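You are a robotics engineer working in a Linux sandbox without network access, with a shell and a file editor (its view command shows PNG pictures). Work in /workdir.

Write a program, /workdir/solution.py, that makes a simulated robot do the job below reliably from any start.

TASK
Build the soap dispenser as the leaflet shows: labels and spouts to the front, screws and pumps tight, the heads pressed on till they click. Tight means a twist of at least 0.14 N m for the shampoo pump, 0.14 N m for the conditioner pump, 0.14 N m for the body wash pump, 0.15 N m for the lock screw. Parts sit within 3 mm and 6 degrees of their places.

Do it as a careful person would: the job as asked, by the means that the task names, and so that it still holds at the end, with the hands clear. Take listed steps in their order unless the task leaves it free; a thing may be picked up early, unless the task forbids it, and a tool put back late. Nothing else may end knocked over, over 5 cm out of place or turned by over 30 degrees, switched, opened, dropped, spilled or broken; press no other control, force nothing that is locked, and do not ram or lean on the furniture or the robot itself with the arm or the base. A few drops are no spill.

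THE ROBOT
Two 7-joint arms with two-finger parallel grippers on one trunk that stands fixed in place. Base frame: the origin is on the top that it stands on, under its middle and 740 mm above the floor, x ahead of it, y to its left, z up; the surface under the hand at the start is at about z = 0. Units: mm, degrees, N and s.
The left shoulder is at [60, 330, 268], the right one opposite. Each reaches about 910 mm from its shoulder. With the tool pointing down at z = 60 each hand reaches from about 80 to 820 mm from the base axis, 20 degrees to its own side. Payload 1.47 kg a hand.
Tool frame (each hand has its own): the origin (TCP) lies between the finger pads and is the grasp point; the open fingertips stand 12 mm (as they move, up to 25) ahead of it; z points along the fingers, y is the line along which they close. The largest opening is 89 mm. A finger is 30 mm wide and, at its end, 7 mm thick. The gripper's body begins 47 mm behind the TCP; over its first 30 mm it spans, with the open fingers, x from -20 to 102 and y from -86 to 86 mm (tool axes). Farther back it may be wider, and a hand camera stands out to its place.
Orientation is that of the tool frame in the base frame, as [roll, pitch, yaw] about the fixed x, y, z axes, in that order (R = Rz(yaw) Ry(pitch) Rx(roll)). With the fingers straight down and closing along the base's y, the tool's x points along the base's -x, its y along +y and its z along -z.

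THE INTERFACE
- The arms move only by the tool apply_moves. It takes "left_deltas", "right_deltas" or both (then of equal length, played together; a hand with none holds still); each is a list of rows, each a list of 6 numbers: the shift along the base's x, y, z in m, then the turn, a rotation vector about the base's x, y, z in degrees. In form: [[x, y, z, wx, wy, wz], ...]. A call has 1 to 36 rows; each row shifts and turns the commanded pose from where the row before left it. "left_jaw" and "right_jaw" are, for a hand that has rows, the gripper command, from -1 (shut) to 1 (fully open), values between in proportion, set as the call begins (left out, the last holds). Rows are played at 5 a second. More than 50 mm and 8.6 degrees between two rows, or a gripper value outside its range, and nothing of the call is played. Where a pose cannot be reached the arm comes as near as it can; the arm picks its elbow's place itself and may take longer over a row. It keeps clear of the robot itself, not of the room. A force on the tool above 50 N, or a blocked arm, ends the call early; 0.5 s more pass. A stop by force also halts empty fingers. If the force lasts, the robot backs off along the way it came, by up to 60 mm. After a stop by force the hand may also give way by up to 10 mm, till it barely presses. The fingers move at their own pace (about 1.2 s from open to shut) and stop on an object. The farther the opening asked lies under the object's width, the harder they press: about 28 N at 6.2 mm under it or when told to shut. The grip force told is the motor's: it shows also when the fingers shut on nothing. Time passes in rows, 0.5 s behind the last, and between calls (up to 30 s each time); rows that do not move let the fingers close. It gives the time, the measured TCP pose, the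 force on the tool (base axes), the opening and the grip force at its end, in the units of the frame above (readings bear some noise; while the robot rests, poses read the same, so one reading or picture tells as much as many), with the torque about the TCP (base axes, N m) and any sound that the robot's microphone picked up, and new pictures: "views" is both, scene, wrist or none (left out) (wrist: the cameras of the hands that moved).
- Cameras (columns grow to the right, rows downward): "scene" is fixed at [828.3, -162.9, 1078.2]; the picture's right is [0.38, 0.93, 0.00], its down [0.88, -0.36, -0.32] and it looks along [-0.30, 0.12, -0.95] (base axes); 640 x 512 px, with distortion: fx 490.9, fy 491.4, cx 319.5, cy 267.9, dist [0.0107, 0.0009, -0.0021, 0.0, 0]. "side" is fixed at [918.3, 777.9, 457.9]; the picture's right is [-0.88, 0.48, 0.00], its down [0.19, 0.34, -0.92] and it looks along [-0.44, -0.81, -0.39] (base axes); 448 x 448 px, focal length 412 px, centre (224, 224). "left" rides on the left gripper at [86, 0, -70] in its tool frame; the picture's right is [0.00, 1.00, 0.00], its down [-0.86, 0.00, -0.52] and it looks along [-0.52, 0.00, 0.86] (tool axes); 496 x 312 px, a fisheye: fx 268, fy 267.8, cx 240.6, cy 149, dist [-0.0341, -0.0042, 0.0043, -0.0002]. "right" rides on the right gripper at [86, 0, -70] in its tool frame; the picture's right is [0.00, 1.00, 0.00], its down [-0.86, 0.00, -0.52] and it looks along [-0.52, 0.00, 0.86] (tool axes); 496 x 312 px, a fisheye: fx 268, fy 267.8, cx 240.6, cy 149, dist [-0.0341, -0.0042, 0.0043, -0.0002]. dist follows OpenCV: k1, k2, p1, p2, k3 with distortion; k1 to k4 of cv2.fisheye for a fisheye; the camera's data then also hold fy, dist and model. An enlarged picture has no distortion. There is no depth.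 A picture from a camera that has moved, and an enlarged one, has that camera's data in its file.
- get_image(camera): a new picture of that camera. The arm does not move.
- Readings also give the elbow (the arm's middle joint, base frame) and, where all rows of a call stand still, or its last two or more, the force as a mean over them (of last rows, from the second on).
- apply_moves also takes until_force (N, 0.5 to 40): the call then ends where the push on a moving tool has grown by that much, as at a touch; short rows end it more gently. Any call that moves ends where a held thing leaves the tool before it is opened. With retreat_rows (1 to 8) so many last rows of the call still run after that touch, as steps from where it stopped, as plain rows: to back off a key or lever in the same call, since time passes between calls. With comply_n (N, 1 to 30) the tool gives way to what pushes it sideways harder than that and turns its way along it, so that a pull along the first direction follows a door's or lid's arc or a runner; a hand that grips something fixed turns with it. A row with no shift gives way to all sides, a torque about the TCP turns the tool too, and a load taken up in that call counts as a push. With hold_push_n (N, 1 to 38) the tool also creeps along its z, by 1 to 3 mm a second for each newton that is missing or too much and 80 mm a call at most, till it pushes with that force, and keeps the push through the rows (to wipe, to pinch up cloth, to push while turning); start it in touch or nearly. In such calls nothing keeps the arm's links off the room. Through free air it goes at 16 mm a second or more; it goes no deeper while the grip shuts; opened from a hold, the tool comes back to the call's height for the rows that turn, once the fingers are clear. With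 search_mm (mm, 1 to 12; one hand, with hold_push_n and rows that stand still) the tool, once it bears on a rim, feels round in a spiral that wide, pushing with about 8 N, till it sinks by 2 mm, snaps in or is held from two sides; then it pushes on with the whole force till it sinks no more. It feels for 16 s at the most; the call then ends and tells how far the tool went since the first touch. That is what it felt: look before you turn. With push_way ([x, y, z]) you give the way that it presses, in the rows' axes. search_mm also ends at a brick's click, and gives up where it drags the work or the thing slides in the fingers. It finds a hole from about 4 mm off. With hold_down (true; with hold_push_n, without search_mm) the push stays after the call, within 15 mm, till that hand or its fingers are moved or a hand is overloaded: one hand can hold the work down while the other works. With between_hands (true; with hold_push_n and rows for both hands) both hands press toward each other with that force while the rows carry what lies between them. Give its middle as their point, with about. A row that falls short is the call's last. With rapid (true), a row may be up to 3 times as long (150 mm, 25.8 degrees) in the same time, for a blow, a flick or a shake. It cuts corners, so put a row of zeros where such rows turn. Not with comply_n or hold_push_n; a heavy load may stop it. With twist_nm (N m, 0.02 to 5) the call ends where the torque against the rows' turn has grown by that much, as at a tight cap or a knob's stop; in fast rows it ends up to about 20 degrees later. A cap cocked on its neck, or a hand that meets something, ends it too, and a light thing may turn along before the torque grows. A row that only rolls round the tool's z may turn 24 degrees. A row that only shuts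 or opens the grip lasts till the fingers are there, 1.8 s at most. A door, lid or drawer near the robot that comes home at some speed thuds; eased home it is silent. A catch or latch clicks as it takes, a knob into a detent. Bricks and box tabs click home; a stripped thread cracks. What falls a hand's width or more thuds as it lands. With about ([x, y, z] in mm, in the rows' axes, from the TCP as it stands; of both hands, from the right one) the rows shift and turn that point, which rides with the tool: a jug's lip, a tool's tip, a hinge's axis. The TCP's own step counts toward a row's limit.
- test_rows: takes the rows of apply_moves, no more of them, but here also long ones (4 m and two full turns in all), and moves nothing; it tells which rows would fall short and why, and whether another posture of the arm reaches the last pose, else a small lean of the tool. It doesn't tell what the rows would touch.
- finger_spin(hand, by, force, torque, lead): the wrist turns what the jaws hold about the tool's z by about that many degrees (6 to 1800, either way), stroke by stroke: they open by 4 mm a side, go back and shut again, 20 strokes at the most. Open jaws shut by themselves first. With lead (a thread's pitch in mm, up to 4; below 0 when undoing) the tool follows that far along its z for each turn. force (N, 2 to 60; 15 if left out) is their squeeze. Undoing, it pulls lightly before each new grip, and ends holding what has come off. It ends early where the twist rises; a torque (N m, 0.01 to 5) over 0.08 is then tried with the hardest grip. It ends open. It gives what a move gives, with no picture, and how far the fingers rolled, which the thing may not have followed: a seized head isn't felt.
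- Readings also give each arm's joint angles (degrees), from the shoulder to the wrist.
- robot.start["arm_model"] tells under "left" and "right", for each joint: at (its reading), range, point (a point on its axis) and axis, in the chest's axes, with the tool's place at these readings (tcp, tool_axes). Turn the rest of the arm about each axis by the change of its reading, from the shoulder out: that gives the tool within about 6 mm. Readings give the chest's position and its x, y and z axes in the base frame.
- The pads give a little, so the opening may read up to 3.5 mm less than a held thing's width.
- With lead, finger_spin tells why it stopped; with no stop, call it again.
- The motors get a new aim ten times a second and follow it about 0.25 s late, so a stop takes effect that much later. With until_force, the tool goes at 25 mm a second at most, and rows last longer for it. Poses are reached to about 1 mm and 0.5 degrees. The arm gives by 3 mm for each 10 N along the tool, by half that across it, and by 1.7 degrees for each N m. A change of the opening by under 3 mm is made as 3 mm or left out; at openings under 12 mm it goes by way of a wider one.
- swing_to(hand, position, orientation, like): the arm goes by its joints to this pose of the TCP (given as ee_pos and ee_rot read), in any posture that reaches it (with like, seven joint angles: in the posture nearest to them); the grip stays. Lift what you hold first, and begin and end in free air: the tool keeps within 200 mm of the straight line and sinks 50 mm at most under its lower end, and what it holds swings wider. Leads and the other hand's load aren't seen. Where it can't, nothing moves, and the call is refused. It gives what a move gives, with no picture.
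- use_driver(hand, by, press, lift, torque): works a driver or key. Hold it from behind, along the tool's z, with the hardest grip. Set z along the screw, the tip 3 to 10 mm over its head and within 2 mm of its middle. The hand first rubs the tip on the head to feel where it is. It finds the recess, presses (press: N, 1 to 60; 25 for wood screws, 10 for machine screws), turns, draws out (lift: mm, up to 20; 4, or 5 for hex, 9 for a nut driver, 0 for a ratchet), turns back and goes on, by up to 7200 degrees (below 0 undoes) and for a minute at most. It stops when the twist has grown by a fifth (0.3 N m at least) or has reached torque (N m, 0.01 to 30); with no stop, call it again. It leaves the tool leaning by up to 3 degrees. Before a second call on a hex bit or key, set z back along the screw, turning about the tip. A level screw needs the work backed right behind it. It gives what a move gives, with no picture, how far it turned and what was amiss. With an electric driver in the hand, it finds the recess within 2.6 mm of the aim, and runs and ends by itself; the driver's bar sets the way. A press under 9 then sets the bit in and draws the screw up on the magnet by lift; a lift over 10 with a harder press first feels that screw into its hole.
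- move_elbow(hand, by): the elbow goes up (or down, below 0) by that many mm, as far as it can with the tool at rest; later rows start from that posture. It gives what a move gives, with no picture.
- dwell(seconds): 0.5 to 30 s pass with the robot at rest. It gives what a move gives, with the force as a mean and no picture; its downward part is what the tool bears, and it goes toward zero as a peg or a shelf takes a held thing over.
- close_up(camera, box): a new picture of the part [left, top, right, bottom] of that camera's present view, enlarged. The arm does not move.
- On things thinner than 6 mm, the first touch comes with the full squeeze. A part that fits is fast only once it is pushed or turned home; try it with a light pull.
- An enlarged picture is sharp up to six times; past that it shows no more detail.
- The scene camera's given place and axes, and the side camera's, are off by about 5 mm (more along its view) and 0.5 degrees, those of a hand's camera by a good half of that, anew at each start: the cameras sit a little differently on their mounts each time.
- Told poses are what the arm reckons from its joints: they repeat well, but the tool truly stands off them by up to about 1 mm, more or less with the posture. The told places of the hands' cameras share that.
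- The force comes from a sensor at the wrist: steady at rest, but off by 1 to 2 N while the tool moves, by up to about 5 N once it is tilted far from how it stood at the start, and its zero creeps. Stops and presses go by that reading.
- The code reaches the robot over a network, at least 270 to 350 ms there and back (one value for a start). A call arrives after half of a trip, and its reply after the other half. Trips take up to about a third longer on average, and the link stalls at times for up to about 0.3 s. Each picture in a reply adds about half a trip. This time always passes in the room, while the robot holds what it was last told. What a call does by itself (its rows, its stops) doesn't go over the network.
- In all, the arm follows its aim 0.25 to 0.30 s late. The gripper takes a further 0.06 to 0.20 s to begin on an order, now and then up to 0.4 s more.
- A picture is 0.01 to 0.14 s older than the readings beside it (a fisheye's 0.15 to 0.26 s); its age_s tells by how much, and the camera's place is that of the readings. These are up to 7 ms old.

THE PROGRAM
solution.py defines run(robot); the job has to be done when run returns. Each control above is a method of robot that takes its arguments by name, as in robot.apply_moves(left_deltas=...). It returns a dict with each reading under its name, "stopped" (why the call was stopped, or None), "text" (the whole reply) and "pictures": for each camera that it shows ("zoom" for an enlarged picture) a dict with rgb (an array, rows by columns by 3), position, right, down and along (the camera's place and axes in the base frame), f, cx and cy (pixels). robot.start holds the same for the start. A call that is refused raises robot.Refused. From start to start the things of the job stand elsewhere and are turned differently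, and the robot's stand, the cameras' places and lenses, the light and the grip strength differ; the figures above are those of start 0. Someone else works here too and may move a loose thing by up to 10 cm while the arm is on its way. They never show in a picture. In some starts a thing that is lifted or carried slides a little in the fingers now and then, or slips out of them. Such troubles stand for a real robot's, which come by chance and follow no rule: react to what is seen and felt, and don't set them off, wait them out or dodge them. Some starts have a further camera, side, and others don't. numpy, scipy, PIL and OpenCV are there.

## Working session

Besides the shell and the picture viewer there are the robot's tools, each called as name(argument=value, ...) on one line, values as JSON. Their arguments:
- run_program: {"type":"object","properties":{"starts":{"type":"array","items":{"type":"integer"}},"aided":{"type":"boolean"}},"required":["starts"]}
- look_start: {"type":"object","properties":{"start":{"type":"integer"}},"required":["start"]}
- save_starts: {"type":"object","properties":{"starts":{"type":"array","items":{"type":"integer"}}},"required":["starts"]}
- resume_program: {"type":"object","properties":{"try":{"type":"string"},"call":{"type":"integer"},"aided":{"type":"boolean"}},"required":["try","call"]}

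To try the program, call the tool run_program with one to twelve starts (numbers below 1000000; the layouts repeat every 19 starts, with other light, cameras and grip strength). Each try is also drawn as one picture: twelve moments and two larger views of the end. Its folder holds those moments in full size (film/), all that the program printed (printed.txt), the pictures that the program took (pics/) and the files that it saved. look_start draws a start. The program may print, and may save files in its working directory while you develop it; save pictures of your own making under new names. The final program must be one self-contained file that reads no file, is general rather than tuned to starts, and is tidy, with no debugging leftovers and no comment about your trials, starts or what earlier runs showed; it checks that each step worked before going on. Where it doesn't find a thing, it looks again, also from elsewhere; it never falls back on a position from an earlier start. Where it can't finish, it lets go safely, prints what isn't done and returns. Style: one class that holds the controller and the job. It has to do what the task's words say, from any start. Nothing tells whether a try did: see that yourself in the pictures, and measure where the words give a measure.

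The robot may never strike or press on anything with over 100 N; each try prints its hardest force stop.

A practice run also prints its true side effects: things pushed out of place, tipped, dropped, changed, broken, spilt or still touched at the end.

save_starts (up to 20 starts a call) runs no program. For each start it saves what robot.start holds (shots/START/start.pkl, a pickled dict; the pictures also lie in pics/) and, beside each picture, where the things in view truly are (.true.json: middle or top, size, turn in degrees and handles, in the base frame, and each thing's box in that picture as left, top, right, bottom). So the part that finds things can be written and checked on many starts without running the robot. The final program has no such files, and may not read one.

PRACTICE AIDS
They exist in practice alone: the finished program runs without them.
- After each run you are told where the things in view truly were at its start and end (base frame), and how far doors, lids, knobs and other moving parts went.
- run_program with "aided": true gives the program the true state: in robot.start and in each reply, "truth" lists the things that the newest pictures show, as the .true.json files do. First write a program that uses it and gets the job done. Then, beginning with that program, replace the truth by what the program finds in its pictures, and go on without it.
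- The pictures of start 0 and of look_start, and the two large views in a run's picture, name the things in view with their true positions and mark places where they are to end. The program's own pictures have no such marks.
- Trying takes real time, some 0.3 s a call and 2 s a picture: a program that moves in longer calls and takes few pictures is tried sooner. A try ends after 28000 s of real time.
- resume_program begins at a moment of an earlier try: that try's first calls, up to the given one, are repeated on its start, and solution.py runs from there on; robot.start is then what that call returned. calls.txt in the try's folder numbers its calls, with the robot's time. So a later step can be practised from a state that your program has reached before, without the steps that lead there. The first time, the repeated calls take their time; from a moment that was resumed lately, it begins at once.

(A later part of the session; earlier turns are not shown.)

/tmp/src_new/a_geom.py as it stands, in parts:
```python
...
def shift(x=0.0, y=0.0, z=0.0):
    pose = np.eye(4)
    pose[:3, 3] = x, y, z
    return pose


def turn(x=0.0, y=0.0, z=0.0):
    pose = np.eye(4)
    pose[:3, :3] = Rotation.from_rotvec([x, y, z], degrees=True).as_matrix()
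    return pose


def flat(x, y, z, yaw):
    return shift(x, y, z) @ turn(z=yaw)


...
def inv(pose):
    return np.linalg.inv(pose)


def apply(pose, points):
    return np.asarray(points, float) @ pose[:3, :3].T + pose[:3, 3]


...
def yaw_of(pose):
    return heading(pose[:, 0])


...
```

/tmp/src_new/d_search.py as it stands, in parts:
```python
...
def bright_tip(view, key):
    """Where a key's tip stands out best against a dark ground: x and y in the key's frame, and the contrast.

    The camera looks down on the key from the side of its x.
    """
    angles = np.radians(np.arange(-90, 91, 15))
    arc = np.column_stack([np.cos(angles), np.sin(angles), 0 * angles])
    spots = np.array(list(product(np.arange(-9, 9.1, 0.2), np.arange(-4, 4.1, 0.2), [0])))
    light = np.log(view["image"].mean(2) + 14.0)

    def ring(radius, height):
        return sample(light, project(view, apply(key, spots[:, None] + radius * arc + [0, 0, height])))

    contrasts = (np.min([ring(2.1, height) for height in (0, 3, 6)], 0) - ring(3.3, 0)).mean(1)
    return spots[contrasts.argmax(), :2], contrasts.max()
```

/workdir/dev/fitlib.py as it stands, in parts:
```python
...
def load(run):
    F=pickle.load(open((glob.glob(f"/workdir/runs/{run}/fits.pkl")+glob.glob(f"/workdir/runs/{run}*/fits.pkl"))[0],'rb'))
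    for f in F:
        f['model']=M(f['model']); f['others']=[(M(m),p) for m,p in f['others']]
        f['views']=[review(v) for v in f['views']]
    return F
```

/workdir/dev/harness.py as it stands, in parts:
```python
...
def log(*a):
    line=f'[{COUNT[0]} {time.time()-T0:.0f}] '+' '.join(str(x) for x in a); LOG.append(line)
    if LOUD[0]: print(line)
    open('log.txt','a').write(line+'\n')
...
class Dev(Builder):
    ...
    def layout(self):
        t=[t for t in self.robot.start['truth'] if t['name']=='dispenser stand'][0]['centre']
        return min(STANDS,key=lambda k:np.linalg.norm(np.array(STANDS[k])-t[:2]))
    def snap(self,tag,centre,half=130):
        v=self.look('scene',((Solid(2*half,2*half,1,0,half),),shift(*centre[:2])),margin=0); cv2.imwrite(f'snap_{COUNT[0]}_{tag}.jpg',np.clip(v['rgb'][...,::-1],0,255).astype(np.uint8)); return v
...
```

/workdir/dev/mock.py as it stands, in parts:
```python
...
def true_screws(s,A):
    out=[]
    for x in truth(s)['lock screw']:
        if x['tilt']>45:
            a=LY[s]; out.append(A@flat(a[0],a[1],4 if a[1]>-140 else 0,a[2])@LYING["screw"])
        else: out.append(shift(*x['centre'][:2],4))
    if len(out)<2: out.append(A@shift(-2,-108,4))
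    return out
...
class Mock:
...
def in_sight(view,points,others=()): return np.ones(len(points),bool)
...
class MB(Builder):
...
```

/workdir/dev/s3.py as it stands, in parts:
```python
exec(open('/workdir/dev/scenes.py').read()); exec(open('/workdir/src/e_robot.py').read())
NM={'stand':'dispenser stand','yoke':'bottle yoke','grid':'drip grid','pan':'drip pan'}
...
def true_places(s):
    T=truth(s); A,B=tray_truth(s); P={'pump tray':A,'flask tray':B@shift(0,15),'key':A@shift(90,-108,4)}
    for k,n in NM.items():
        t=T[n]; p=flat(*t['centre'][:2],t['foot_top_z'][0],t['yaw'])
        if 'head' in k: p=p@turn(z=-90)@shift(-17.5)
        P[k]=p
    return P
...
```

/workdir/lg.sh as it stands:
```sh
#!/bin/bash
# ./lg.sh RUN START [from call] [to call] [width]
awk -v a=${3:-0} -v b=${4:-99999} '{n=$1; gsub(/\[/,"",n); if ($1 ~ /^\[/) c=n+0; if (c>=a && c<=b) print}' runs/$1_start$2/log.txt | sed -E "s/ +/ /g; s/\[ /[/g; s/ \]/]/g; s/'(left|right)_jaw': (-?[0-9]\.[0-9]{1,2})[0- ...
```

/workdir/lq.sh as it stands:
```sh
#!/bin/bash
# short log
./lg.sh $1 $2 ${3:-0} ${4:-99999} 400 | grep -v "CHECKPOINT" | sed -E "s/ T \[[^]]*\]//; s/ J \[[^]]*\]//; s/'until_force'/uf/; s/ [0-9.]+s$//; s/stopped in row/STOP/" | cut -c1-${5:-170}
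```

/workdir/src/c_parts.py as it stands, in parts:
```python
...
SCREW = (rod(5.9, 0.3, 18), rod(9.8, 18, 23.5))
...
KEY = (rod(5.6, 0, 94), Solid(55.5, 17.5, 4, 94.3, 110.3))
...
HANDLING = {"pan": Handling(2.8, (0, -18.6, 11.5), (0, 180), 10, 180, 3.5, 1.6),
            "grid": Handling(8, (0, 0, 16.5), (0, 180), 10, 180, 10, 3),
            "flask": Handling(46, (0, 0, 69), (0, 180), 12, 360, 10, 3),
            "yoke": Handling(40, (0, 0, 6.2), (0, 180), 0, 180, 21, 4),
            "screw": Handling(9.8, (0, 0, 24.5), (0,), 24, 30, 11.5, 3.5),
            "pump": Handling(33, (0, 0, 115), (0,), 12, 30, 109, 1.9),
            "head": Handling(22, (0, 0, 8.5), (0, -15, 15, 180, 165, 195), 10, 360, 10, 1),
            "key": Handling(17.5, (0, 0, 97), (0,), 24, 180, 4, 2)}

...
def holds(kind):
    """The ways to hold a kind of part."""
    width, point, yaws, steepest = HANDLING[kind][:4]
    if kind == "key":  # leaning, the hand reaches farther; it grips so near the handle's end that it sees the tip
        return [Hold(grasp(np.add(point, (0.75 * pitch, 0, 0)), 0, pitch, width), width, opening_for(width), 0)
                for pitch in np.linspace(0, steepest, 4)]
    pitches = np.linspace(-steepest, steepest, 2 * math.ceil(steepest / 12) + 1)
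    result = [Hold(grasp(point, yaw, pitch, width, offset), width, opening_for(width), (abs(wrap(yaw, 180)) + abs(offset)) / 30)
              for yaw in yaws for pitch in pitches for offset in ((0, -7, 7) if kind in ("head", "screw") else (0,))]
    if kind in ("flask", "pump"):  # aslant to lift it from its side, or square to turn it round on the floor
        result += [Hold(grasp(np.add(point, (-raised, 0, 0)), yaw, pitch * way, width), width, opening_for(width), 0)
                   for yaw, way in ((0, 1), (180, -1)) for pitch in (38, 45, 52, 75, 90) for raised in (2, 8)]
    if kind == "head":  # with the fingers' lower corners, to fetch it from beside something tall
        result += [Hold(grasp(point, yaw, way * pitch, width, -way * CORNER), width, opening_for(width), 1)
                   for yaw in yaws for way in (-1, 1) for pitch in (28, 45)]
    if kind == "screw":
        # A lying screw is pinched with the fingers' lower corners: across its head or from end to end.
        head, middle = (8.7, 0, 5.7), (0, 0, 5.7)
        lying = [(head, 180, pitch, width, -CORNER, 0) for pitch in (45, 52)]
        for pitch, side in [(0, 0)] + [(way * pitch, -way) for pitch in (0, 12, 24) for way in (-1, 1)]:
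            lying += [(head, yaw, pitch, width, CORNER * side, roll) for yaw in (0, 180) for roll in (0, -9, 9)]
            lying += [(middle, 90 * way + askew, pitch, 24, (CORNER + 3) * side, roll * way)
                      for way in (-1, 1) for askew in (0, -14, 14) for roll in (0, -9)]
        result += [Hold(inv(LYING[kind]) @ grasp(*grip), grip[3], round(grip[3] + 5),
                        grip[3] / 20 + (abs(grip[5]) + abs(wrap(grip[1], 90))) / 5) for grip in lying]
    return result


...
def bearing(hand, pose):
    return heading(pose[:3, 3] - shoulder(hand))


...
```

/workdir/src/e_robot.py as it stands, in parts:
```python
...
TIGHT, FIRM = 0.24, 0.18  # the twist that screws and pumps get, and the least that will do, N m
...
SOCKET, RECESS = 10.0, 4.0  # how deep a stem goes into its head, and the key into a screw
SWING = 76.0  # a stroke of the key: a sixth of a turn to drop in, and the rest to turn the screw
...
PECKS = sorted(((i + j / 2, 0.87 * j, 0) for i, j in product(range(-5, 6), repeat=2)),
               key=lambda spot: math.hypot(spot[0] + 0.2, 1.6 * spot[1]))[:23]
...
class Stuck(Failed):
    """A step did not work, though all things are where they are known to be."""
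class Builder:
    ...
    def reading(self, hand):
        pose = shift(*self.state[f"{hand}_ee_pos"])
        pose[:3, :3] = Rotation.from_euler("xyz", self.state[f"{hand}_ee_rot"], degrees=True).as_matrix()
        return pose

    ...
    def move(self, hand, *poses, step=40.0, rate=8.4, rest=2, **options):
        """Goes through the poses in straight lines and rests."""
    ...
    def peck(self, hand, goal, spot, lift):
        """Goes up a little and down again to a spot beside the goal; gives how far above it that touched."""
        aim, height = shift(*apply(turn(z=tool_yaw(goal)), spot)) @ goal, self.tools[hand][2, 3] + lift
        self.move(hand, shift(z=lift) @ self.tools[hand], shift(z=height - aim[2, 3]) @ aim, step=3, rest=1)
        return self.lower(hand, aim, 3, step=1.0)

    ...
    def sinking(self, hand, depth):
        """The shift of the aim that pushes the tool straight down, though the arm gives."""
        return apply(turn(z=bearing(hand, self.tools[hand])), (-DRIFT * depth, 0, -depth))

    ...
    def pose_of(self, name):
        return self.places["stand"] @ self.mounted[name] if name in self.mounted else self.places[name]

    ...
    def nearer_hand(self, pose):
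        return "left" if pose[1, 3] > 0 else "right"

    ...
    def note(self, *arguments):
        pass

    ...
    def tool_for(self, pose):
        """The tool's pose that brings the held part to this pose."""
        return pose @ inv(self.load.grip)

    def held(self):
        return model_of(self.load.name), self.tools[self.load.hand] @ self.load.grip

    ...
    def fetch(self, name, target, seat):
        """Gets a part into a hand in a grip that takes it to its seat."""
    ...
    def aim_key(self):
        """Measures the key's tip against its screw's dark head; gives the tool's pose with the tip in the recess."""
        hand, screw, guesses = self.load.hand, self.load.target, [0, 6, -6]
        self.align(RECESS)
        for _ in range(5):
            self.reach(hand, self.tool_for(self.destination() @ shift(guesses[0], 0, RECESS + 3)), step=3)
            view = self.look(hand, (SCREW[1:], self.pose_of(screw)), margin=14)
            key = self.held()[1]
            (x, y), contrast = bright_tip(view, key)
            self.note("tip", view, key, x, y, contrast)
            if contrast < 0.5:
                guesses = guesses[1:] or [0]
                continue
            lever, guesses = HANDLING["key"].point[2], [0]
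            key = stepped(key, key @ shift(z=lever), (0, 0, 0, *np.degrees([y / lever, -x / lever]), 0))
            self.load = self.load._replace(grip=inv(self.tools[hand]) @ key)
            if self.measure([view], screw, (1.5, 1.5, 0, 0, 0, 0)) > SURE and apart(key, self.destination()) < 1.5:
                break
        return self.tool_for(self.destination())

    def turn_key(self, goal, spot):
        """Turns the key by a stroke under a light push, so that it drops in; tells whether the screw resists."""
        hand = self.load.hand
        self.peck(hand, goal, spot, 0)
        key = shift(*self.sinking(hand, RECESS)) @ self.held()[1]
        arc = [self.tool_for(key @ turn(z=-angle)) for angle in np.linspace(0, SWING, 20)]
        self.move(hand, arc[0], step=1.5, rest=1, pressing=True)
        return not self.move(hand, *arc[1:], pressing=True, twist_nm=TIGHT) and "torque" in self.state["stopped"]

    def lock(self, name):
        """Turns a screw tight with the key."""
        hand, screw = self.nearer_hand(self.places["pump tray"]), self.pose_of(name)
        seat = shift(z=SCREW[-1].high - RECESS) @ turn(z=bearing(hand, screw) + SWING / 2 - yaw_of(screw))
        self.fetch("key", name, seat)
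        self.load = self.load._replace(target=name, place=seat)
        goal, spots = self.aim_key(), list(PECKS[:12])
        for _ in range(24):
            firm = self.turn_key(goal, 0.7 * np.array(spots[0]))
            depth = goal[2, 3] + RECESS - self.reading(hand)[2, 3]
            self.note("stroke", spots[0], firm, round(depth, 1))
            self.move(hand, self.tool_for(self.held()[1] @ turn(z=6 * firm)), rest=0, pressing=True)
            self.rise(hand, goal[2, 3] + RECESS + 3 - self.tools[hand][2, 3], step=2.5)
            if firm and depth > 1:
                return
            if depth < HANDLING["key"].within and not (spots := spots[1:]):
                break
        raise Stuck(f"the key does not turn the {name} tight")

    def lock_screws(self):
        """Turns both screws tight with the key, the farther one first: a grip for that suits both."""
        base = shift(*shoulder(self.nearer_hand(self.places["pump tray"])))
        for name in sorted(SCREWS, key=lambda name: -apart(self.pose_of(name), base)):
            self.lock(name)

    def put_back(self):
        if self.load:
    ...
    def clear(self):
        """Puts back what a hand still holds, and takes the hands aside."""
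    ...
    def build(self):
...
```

View /tmp/m.jpg

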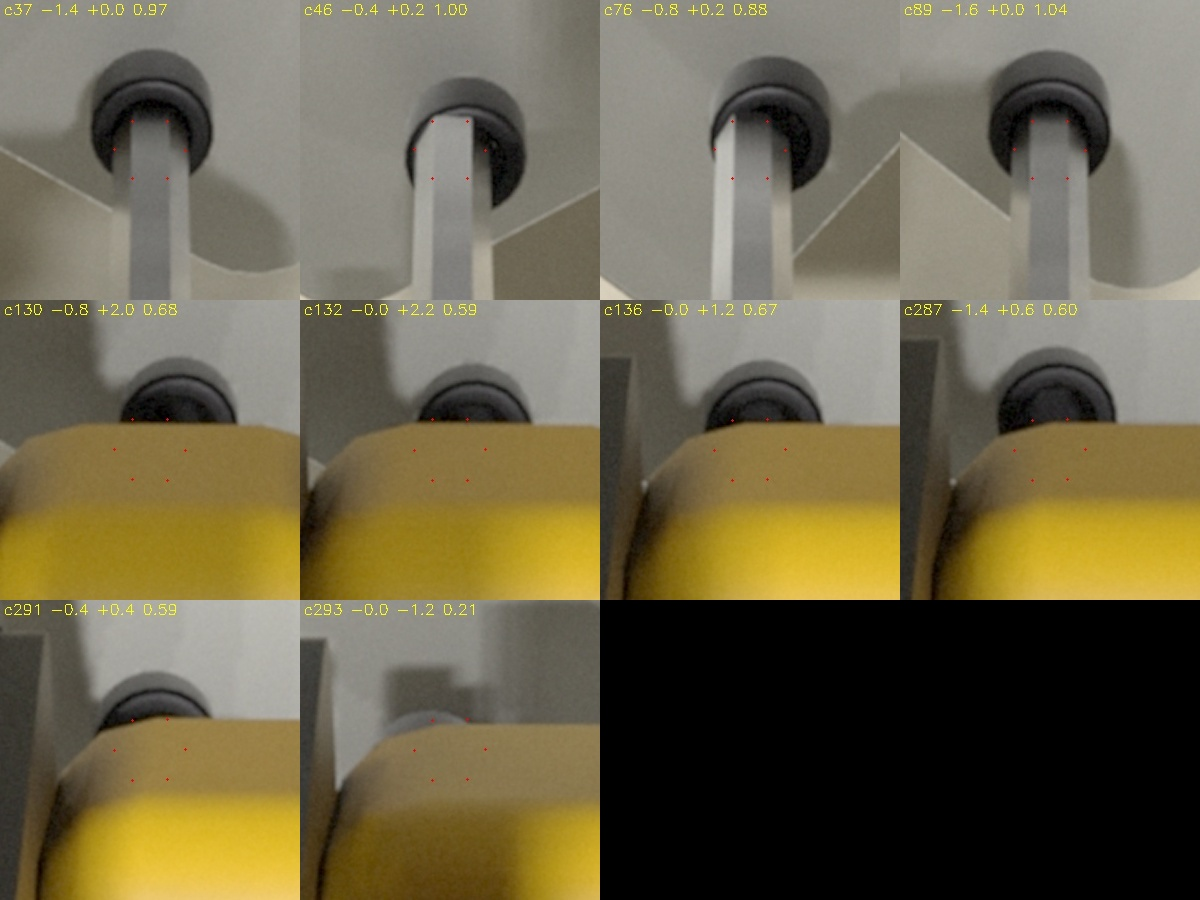

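View /tmp/m2.jpg

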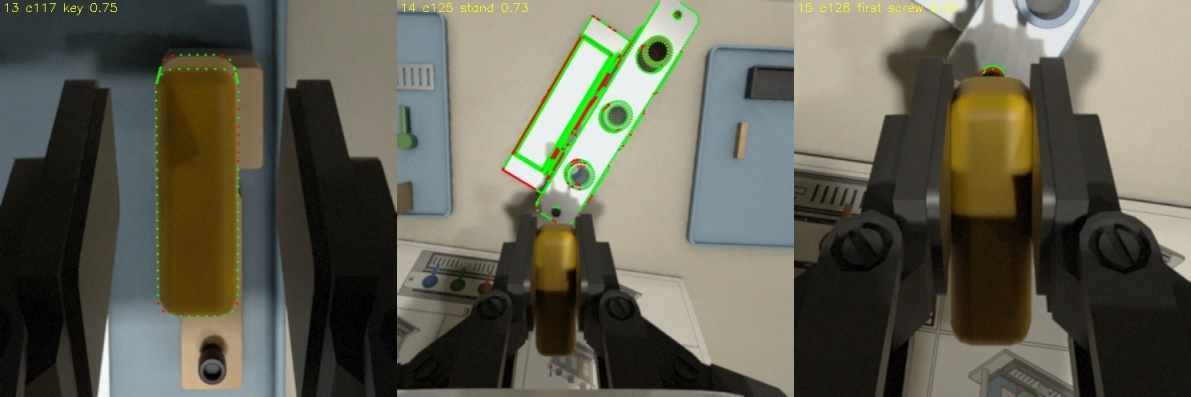

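```bash
cd /workdir; ./lq.sh 020 161 104 141 170 | head -70; grep "TRIAL . p24" runs/020_start161/log.txt | cut -c1-230
```

```text
104 TRUE hex key [646.0, 448.0, 109.0] 93.0 tilt 1
104 l 3 t1045 [645.7 446.7 169.7] y93 l1.2 F [0.1 0.1 -1.1] gap 17.9 28.8 
105 TRUE hex key [646.0, 448.0, 73.0] 93.0 tilt 1
105 l 36 {uf: 3} t1053 [646.1 446.7 132.9] y93 l1.2 F [0.4 -0.4 -1.1] gap 17.9 27.8 
106 TRUE hex key [646.0, 448.0, 60.0] 93.0 tilt 1
106 l 17 {uf: 3} t1057 [646.2 446.6 120.5] y93 l1.2 F [0.2 -0.3 -0.5] gap 17.9 28.6 STOP 16 
106 short key [0. 0.] 1.0
107 TRUE hex key [643.0, 448.0, 60.0] 93.0 tilt 3
107 l 3 {jaw -0.37} t1059 [646.2 446.6 120.5] y93 l1.2 F [0.2 -0.4 -1.1] gap 28.0 0.2 
108 l 4 t1060 [646. 447.1 165.1] y93 l1.2 F [0.2 -0.7 -0.8] gap 28.0 0.1 
109 KEY BACK [([643.0, 448.0, 60.0], 93.0, 2)]
109 STEP key 24
109 PLAN key left w17.5 take 1.2 lean 24 wound 81 cost 0.9 
110 l 7 {jaw -0.37} t1064 [644.6 456.7 167.5] y93 l23.9 F [0.5 -0.5 -0.7] gap 28.0 0.2 
111 fit11 key [641.45 447.3 4. 92.63 0.] d [0.25 4.07 0. 0. 0. -0.15] score 0.76
112 l 23 t1070 [666.5 423.3 189.4] y-44 l0.1 F [0.5 -0.4 -1.1] gap 28.0 0.1 
114 l 17 t1078 [655.5 478.6 188.7] y67 l0.1 F [0.5 -0.3 -1.2] gap 28.0 0.1 
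115 examined [641.73 450.47 3.23 92.24 1.73] 0.73
115 fit12 examined [641.39 450.64 3.22 92.1 1.82] d [3.34 -0.09 -0.78 0.07 -1.82 -0.53] score 0.74
115 PLAN key left w17.5 take 1.3 lean 26 wound 80 cost 0.9 
116 l 11 {jaw -0.37} t1087 [640.9 456.3 166.9] y92 l26.2 F [0. -0.4 -1.3] gap 28.0 0.0 
117 fit13 key [641.37 450.56 3.23 92.34 1.73] d [0.11 0.35 -0. 0. -0. 0.11] score 0.75
118 l 2 t1089 [640.7 457.2 149.4] y93 l25.4 F [0.1 -0.6 -0.8] gap 28.0 0.1 
119 l 7 {uf: 6} t1091 [640.9 457.1 122.6] y93 l25.4 F [0.1 -0.5 -0.6] gap 28.0 0.1 
120 l 5 {uf: 3} t1093 [640.8 457.1 119.2] y93 l25.4 F [-0.3 0. -0.9] gap 28.0 0.0 
121 TRUE drip grid [597.0, 315.0, 16.0] 93.0 tilt 0
121 TRUE shampoo pump [436.0, 347.0, 81.0] 93.0 tilt 0
121 TRUE shampoo pump head [527.0, 387.0, 13.0] 93.0 tilt 0
121 TRUE screw [([649.0, 355.0, 16.0], 0)]
121 l 3 {jaw -1.0} t1095 [641.2 456.9 119.6] y93 l25.4 F [2.3 0.1 -0.9] gap 18.4 28.3 
122 TRUE drip grid [596.0, 315.0, 16.0] 93.0 tilt 0
122 TRUE shampoo pump [435.0, 347.0, 81.0] 93.0 tilt 0
122 TRUE body wash pump [438.0, 291.0, 81.0] 93.0 tilt 0
122 TRUE conditioner pump [433.0, 403.0, 81.0] 93.0 tilt 0
122 TRUE shampoo pump head [526.0, 387.0, 13.0] 93.0 tilt 0
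122 TRUE conditioner pump head [532.0, 267.0, 13.0] 93.0 tilt 0
122 TRUE body wash pump head [530.0, 320.0, 13.0] 151.0 tilt 0
122 TRUE hex key [641.0, 448.0, 79.0] 93.0 tilt 1
122 TRUE screw [([648.0, 356.0, 16.0], 0)]
122 l 4 {uf: 7} t1097 [640.5 456.8 138.8] y93 l25.4 F [1. -0.2 -2.1] gap 17.9 27.6 
123 TRUE hex key [641.0, 448.0, 113.0] 93.0 tilt 1
123 l 3 t1098 [640.2 456.9 171.9] y93 l25.4 F [-0.1 -0.4 -1.5] gap 17.9 27.8 
124 TRUE hex key [456.0, 61.0, 218.0] 4.0 tilt 2
124 l 17 t1104 [467.6 62.1 277.4] y4 l23.4 F [0. 0.1 -1.7] gap 17.9 27.5 
125 fit14 stand [561.43 31.82 0. 152.83 0.] d [-0.63 0.1 0. 0. 0. -0.03] score 0.73
126 TRUE hex key [458.0, 61.0, 197.0] 4.0 tilt 1
126 l 3 t1108 [468.8 61.7 256.1] y4 l24.4 F [-0.1 0.2 -1.3] gap 17.9 27.3 
127 TRUE hex key [458.0, 61.0, 187.0] 4.0 tilt 1
127 l 3 {uf: 4.0} t1109 [468.6 61.9 246.2] y4 l24.4 F [0.5 -0.5 -1.4] gap 17.9 27.8 
128 fit15 first screw [458.84 61.55 103. -27.17 0.] d [-0.65 -0.08 0. 0. 0. 0.] score 0.50
129 TRUE hex key [458.0, 61.0, 186.0] 4.0 tilt 1
129 l 3 t1111 [468.8 61.9 245.2] y4 l23.9 F [0.3 -0.1 -1.5] gap 17.9 28.5 
130 tip -0.8 +2.0 c0.68
130 fit16 first screw [458.95 61.54 103. -27.17 0.] d [0.1 0.03 0. 0. 0. 0.] score 0.86
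131 TRUE hex key [458.0, 60.0, 186.0] 4.0 tilt 2
131 l 3 t1114 [468.3 62.9 245.2] y4 l24.4 F [0.2 -0.2 -1.7] gap 17.9 28.1 
132 tip -0.0 +2.2 c0.59
132 fit17 first screw [459.03 61.41 103. -27.17 0.] d [0.13 -0.08 0. 0. 0. 0.] score 0.82
133 l 3 t1116 [468.1 63.1 245.1] y4 l24.5 F [0.2 0.1 -1.7] gap 17.9 28.0 
134 tip -0.0 +1.4 c0.61
134 fit18 first screw [459.17 61.34 103. -27.17 0.] d [0.15 -0. 0. 0. 0. 0.] score 0.83
135 TRUE hex key [458.0, 59.0, 187.0] 4.0 tilt 4
135 l 3 t1118 [468.1 63.2 245.7] y4 l24.6 F [0.1 -0.3 -1.5] gap 17.9 28.0 
136 tip -0.0 +1.2 c0.67
136 fit19 first screw [458.94 61.31 103. -27.17 0.] d [-0.19 -0.13 0. 0. 0. 0.] score 0.84
137 TRUE hex key [458.0, 58.0, 186.0] 4.0 tilt 4
137 l 3 t1120 [467.9 63. 245.4] y4 l24.9 F [0.2 0.1 -1.7] gap 17.9 28.0 
138 TRUE hex key [458.0, 58.0, 177.0] 4.0 tilt 4
138 l 11 {uf: 3} t1123 [468. 63.1 236.4] y4 l24.9 F [0.2 -0.2 -1.7] gap 17.9 27.7 
139 l 4 t1125 [467.6 63.5 236.1] y4 l25.2 F [0.7 0.1 2.8] gap 17.9 27.8 
[293 6784] TRIAL B p24 (0, 0) rim -2.5 ph 6 F[ 0.3 -0.3  3.6] pushed [-0.65  0.17 -6.24] t-0.4,+0.4 c0.6 => free depth 6.2 turned 76 Tz 0.02 F[ 0.6 -1.9  2.6] (-60.0, 4) end [ 0.17  1.04 -6.15] t-0.0,-1.2 c0.2
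[301 6854] TRIAL B p24 (0.5, 0) rim -1.8 ph -10 F[ 0.8 -0.2  2.5] pushed [ 2.64  2.48 -6.15] t-0.2,+0.2 c0.6 => free depth 6.1 turned 76 Tz -0.02 F[ 0.7 -2.3  3. ] (-60.0, 4) end [-2.82 -5.5  -6.3 ] t-0.2,-4.0 c0.2
[309 6929] TRIAL B p24 (-0.5, 0) rim -1.7 ph 12 F[-0.2 -0.8  2.5] pushed [ 0.92  3.21 -6.39] t-0.4,+0.8 c0.7 => free depth 6.2 turned 76 Tz 0.02 F[ 0.7 -1.   2.2] (-60.0, 4) end [-0.22  0.12 -6.33] t-1.0,+0.8 c0.4
[316 6991] TRIAL C p24 (0, 0) rim -2.2 ph 5 touch [-1.19  1.12 -6.18] t-0.8,+1.8 c0.6 => free depth 6.3 turned 76 Tz 0.01 F[ 1.2 -1.4  4.6] (-60.0, 4) end [ 4.    0.62 -6.06] t-0.2,-0.6 c0.2
[331 7074] TRIAL B p24 (0, 0.5) rim -1.7 ph -1 F[ 1.6 -1.5  2. ] pushed [ 0.96  3.6  -6.42] t-0.4,+1.0 c0.5 => free depth 6.2 turned 76 Tz 0.0 F[ 0.7 -2.4  2.5] (-60.0, 5) end [-2.55  2.98 -6.2 ] t-0.2,+0.0 c0.8
[339 7139] TRIAL B p24 (0, -0.5) rim -1.1 ph 13 F[ 1.  -1.4  2. ] pushed [ 1.16  2.51 -6.24] t-0.4,+0.4 c0.5 => free depth 6.3 turned 76 Tz 0.03 F[ 0.4 -1.7  1.9] (-60.0, 5) end [-1.2   1.81 -6.43] t-0.8,+2.8 c0.8
[346 7222] TRIAL C p24 (0, 0) rim -2.1 ph -2 touch [ 2.83  2.33 -6.  ] t-0.0,-0.4 c0.5 => free depth 6.2 turned 76 Tz -0.02 F[ 0.9 -2.1  4.1] (-60.0, 4) end [ 3.73  0.21 -6.25] t-0.2,-1.2 c0.2
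[354 7296] TRIAL B p24 (1, 0) rim -2.0 ph 3 F[ 1.4 -0.2  3.4] pushed [ 2.7   2.58 -6.43] t-0.6,+1.0 c0.5 => free depth 6.5 turned 76 Tz 0.01 F[ 0.7 -2.6  3.7] (-60.0, 4) end [ 3.2   0.83 -6.3 ] t+0.6,-1.2 c0.2
```

```bash
cd /workdir
python3 - <<'E'
def sub(path,old,new):
    s=open(path).read(); assert s.count(old)==1,(path,old,s.count(old)); open(path,'w').write(s.replace(old,new))
P='src/c_parts.py'; R='src/e_robot.py'; D='src/d_search.py'
sub(P,'(0, 0, 97), (0,), 24','(0, 0, 86), (0,), 24'); sub(P,'0.75 * pitch','0.9 * pitch')
sub(D,'light = np.log(view["image"].mean(2) + 14.0)\n\n    def ring','light = np.log(view["image"][..., 2] + 14.0)  # in blue, the yellow handle is dark too\n\n    def ring')
sub(D,'ring(2.1, height)','ring(2.0, height)'); sub(D,'ring(3.3, 0)','ring(3.1, 0)')
sub(R,'lever, guesses = HANDLING["key"].point[2], [0]','lever, guesses = KEY[-1].low, [0]')
s=open(R).read(); a=s.index('    def turn_key('); b=s.index('    def lock_screws(')
s=s[:a]+'''    def turn_key(self, goal, spot):
        """Turns the key by a stroke under a light push, so that it drops in, and lifts it out.

        Tells whether the screw resisted, and how far the tip sank under the screw's top.
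        """
        hand = self.load.hand
        self.peck(hand, goal, spot, 0)
        key = shift(*self.sinking(hand, RECESS)) @ self.held()[1]
        arc = [self.tool_for(key @ turn(z=-angle)) for angle in np.linspace(0, SWING, 20)]
        self.move(hand, arc[0], step=1.5, rest=1, pressing=True)
        firm = not self.move(hand, *arc[1:], pressing=True, twist_nm=TIGHT) and "torque" in self.state["stopped"]
        depth = goal[2, 3] + RECESS - self.reading(hand)[2, 3]
        slack = self.tool_for(self.held()[1] @ turn(z=5 * firm))
        self.move(hand, slack, shift(z=goal[2, 3] + RECESS + 3 - slack[2, 3]) @ slack, step=2.5, rest=0)
        return firm, depth

    def lock(self, name):
        """Turns a screw tight with the key."""
        hand, screw = self.nearer_hand(self.places["pump tray"]), self.pose_of(name)
        seat = shift(z=SCREW[-1].high - RECESS) @ turn(z=bearing(hand, screw) + SWING / 2 - yaw_of(screw))
        self.fetch("key", name, seat)
        self.load = self.load._replace(target=name, place=seat)
        goal, spots = self.aim_key(), list(PECKS[:12])
        for _ in range(20):
            firm, depth = self.turn_key(goal, 0.8 * np.array(spots[0]))
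            self.note("stroke", spots[0], firm, round(depth, 1))
            if firm and depth > 1:
                return
            if depth < HANDLING["key"].within:
                spots.pop(0)
            if depth > RECESS + 1.5 or not spots:  # beside the head, or nowhere in
                break
        raise Stuck(f"the key does not turn the {name} tight")

'''+s[b:]
open(R,'w').write(s)
E
cat > /tmp/k6.py <<'E'
exec(open('/workdir/dev/fitlib.py').read())
for s in (152,153,156,157,159,161,163,164,165,168,169):
    F=load(f'019_start{s}'); f=[f for f in F if f['tag']=='held key'][1]
    (x,y),c=bright_tip(f['views'][0],flat(*f['start'][:3,3],yaw_of(f['pivot']))); print(s,f'{x:+.1f},{y:+.1f} {c:.2f}',end='; ')
print()
F=load('020_start161')
for k,f in enumerate(F):
    if f['tag']=='first screw':
        key=[p for m,p in f['others'] if m==KEY][0]; (x,y),c=bright_tip(f['views'][0],key); print(k,f'{x:+.1f},{y:+.1f} {c:.2f}',end='; ')
# handle edge position at pitch 24
f=F[16]; v=f['views'][0]; key=[p for m,p in f['others'] if m==KEY][0]
xs=np.arange(-8,8,.2); pts=apply(key,np.column_stack([xs,0*xs,0*xs])); print('\nmodel sees from',xs[in_sight(v,pts,[(KEY[1:],key)])].min(), 'cam',apply(inv(key),v['pose'][:3,3]))
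E
OMP_NUM_THREADS=1 python3 /tmp/k6.py; OMP_NUM_THREADS=1 python3 dev/mock.py 10 15 18 | cut -c1-250
```

```text
152 -1.0,+0.0 0.70; 153 -1.4,+0.8 1.11; 156 -1.4,-0.2 0.66; 157 -0.8,+0.0 1.18; 159 +3.4,+0.2 0.73; 161 +0.2,-0.4 1.04; 163 +0.2,+0.0 0.90; 164 -1.0,+0.0 0.77; 165 +0.4,+0.6 0.98; 168 -1.0,+0.8 1.09; 169 -4.4,+2.6 0.31; 
2 -0.4,+0.0 1.02; 3 +0.2,+0.0 1.28; 5 +0.6,+0.2 1.11; 6 +0.2,+0.0 1.39; 8 +0.2,+0.0 1.17; 9 +0.2,+0.0 1.14; 10 +0.2,+0.0 1.41; 15 -0.8,+1.0 0.31; 16 -0.0,+0.0 0.41; 17 -0.0,+0.4 0.34; 18 -0.0,+0.4 0.34; 19 -0.2,+1.0 0.37; 21 -1.4,+1.8 0.33; 22 -0.2,+1.2 0.32; 24 -0.6,+2.0 0.31; 25 -0.6,+2.4 0.33; 
model sees from 3.6000000000000103 cam [ 58.45   2.42 217.64]
10 t1380 calls446 pics119 j7 148  first screw far632 low -7.7 blue head  ke:l24/1.2+2.0
15 t1474 calls482 pics127 j7 149  first screw far640 low -6.5 orange head  ss:l0/0.2+48.7*@[567.  32.]w24 ss:r45/3.6+23.0*@[497.  21.]w9.8 ke:l24/1.2+2.2 oh:l10/0.2+3.3
18 t1491 calls487 pics131 j7 151  first screw far638 low -5.7 blue head  SHOVEl15g28d44/2.4 SHOVEl21g14d44/0.5 ss:l0/0.1+47.8*@[571.   2.]w9.8 ss:l45/3.6+23.0*@[501.  12.]w9.8
```

```bash
cd /workdir; cat > dev/t12.py <<'E'
class T12(Dev):
    fails=Counter()
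    def attempt(self,step,lost):
        try: ok=Dev.attempt(self,step,lost)
        except Exception: log(traceback.format_exc()); log('GIVEN UP',step.what); print('CRASH',step.what); self.clear(); return True
        self.fails[step.what]+=not ok
        if self.fails[step.what]>=2 and not ok: log('GIVEN UP',step.what); print('GIVEN UP',step.what); self.clear(); return not self.load
        return ok
    def lock(self,name):
        y=lambda:[(t['centre'],t['yaw']) for t in self.state.get('truth') or [] if t['name']=='lock screw']
        log('LOCK',name,y()); Dev.lock(self,name); log('LOCKED',y())
@guarded
def run(robot):
    b=T12(robot); b.cap=2450
    if 'truth' in robot.start: log('LAYOUT',b.layout())
    b.build(); log('END',f"t{b.state['t']:.0f}"); b.snap('end',b.places['stand'][:3,3])
E
./build.sh dev/t12.py; cat > /tmp/mt12.py <<'E'
src=open('/workdir/dev/mock.py').read().split("if __name__=='__main__':\n  for s")[0]; exec(src)
def log(*a): print(*[str(x)[:600] for x in a])
import traceback
Dev=MB; guarded=lambda f:f
exec(open('/workdir/dev/t12.py').read())
for s in map(int,sys.argv[1:]):
    r=Mock(s); B=b=T12(r); r.b=b; b.plans=[]; b.TP=true_places(s); b.TS=true_screws(s,b.TP['pump tray']); b.build(); print(s,r.t,r.low,r.maxj,b.plans[6:])
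E
OMP_NUM_THREADS=1 python3 /tmp/mt12.py 9 | cut -c1-400; grep -n "self.note(" src/e_robot.py | wc -l
```

```text
LOCK first screw []
LOCKED []
LOCK second screw []
LOCKED []
The dispenser is built.
9 1358.8000000000027 (np.float64(-5.7), 'the blue head', 419) 157.7 ['fs:l12/0.5+0.5', 'ss:l0/0.0+0.0', 'ke:l16/0.6+0.8', 'op:l12/0.2+0.2', 'gp:l0/0.0+0.0', 'bp:l0/0.0+0.0', 'oh:l0/0.0+0.9', 'bh:l0/0.1+0.5', 'gh:l0/0.0+0.7']
19
```

```bash
cd /workdir && ls && head -c 600 solution.py && wc solution.py && tail -30 solution.py
```

```text
__pycache__
build.sh
dev
lg.sh
lq.sh
mk.sh
mont.py
old_src
pics
pv.py
runs
shots
solution.py
src
start0
tab.py
"""Builds the soap dispenser of the leaflet with two arms.

Every part is a small solid model whose edges are fitted to pictures. The scene camera tells
roughly where things are; the hand cameras, calibrated on the stand, measure each part before it
is gripped, again in the fingers, and the place where it goes. Lengths are mm, angles degrees.
"""
import math
import re
from collections import Counter, namedtuple
from functools import lru_cache, partial
from itertools import product

import cv2
import numpy as np
from scipy.fft import fft2, ifft2
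from scipy.optimize import least_squares
from sci  2044  13228 109839 solution.py
        all_=list(Builder.steps(self)); self.steps=lambda:[s for s in all_ if any(w in s.what for w in words)]; self.build(); del self.steps
    def layout(self):
        t=[t for t in self.robot.start['truth'] if t['name']=='dispenser stand'][0]['centre']
        return min(STANDS,key=lambda k:np.linalg.norm(np.array(STANDS[k])-t[:2]))
    def snap(self,tag,centre,half=130):
        v=self.look('scene',((Solid(2*half,2*half,1,0,half),),shift(*centre[:2])),margin=0); cv2.imwrite(f'snap_{COUNT[0]}_{tag}.jpg',np.clip(v['rgb'][...,::-1],0,255).astype(np.uint8)); return v
def guarded(f):
    def run(robot):
        try: f(robot)
        except TimeUp: log('TIME UP'); print('time up')
        except Exception: log(traceback.format_exc()); print(traceback.format_exc()[-900:])
        finally: pickle.dump(FITS,open('fits.pkl','wb'))
    return run
STANDS={0: [496.0, 10.0], 1: [492.0, 5.0], 2: [488.0, -3.0], 3: [449.0, 70.0], 4: [460.0, 23.0], 5: [478.0, -14.0], 6: [537.0, -1.0], 7: [503.0, -38.0], 8: [484.0, 55.0], 9: [561.0, 32.0], 10: [557.0, -82.0], 11: [539.0, 96.0], 12: [528.0, 6.0], 13: [551.0, 50.0], 14: [423.0, -34.0], 15: [525.0, -105.0], 16: [536.0, 51.0], 17: [537.0, 77.0], 18: [558.0, -124.0]}
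class T12(Dev):
    fails=Counter()
    def attempt(self,step,lost):
        try: ok=Dev.attempt(self,step,lost)
        except Exception: log(traceback.format_exc()); log('GIVEN UP',step.what); print('CRASH',step.what); self.clear(); return True
        self.fails[step.what]+=not ok
        if self.fails[step.what]>=2 and not ok: log('GIVEN UP',step.what); print('GIVEN UP',step.what); self.clear(); return not self.load
        return ok
    def lock(self,name):
        y=lambda:[(t['centre'],t['yaw']) for t in self.state.get('truth') or [] if t['name']=='lock screw']
        log('LOCK',name,y()); Dev.lock(self,name); log('LOCKED',y())
@guarded
def run(robot):
    b=T12(robot); b.cap=2450
    if 'truth' in robot.start: log('LAYOUT',b.layout())
    b.build(); log('END',f"t{b.state['t']:.0f}"); b.snap('end',b.places['stand'][:3,3])
```

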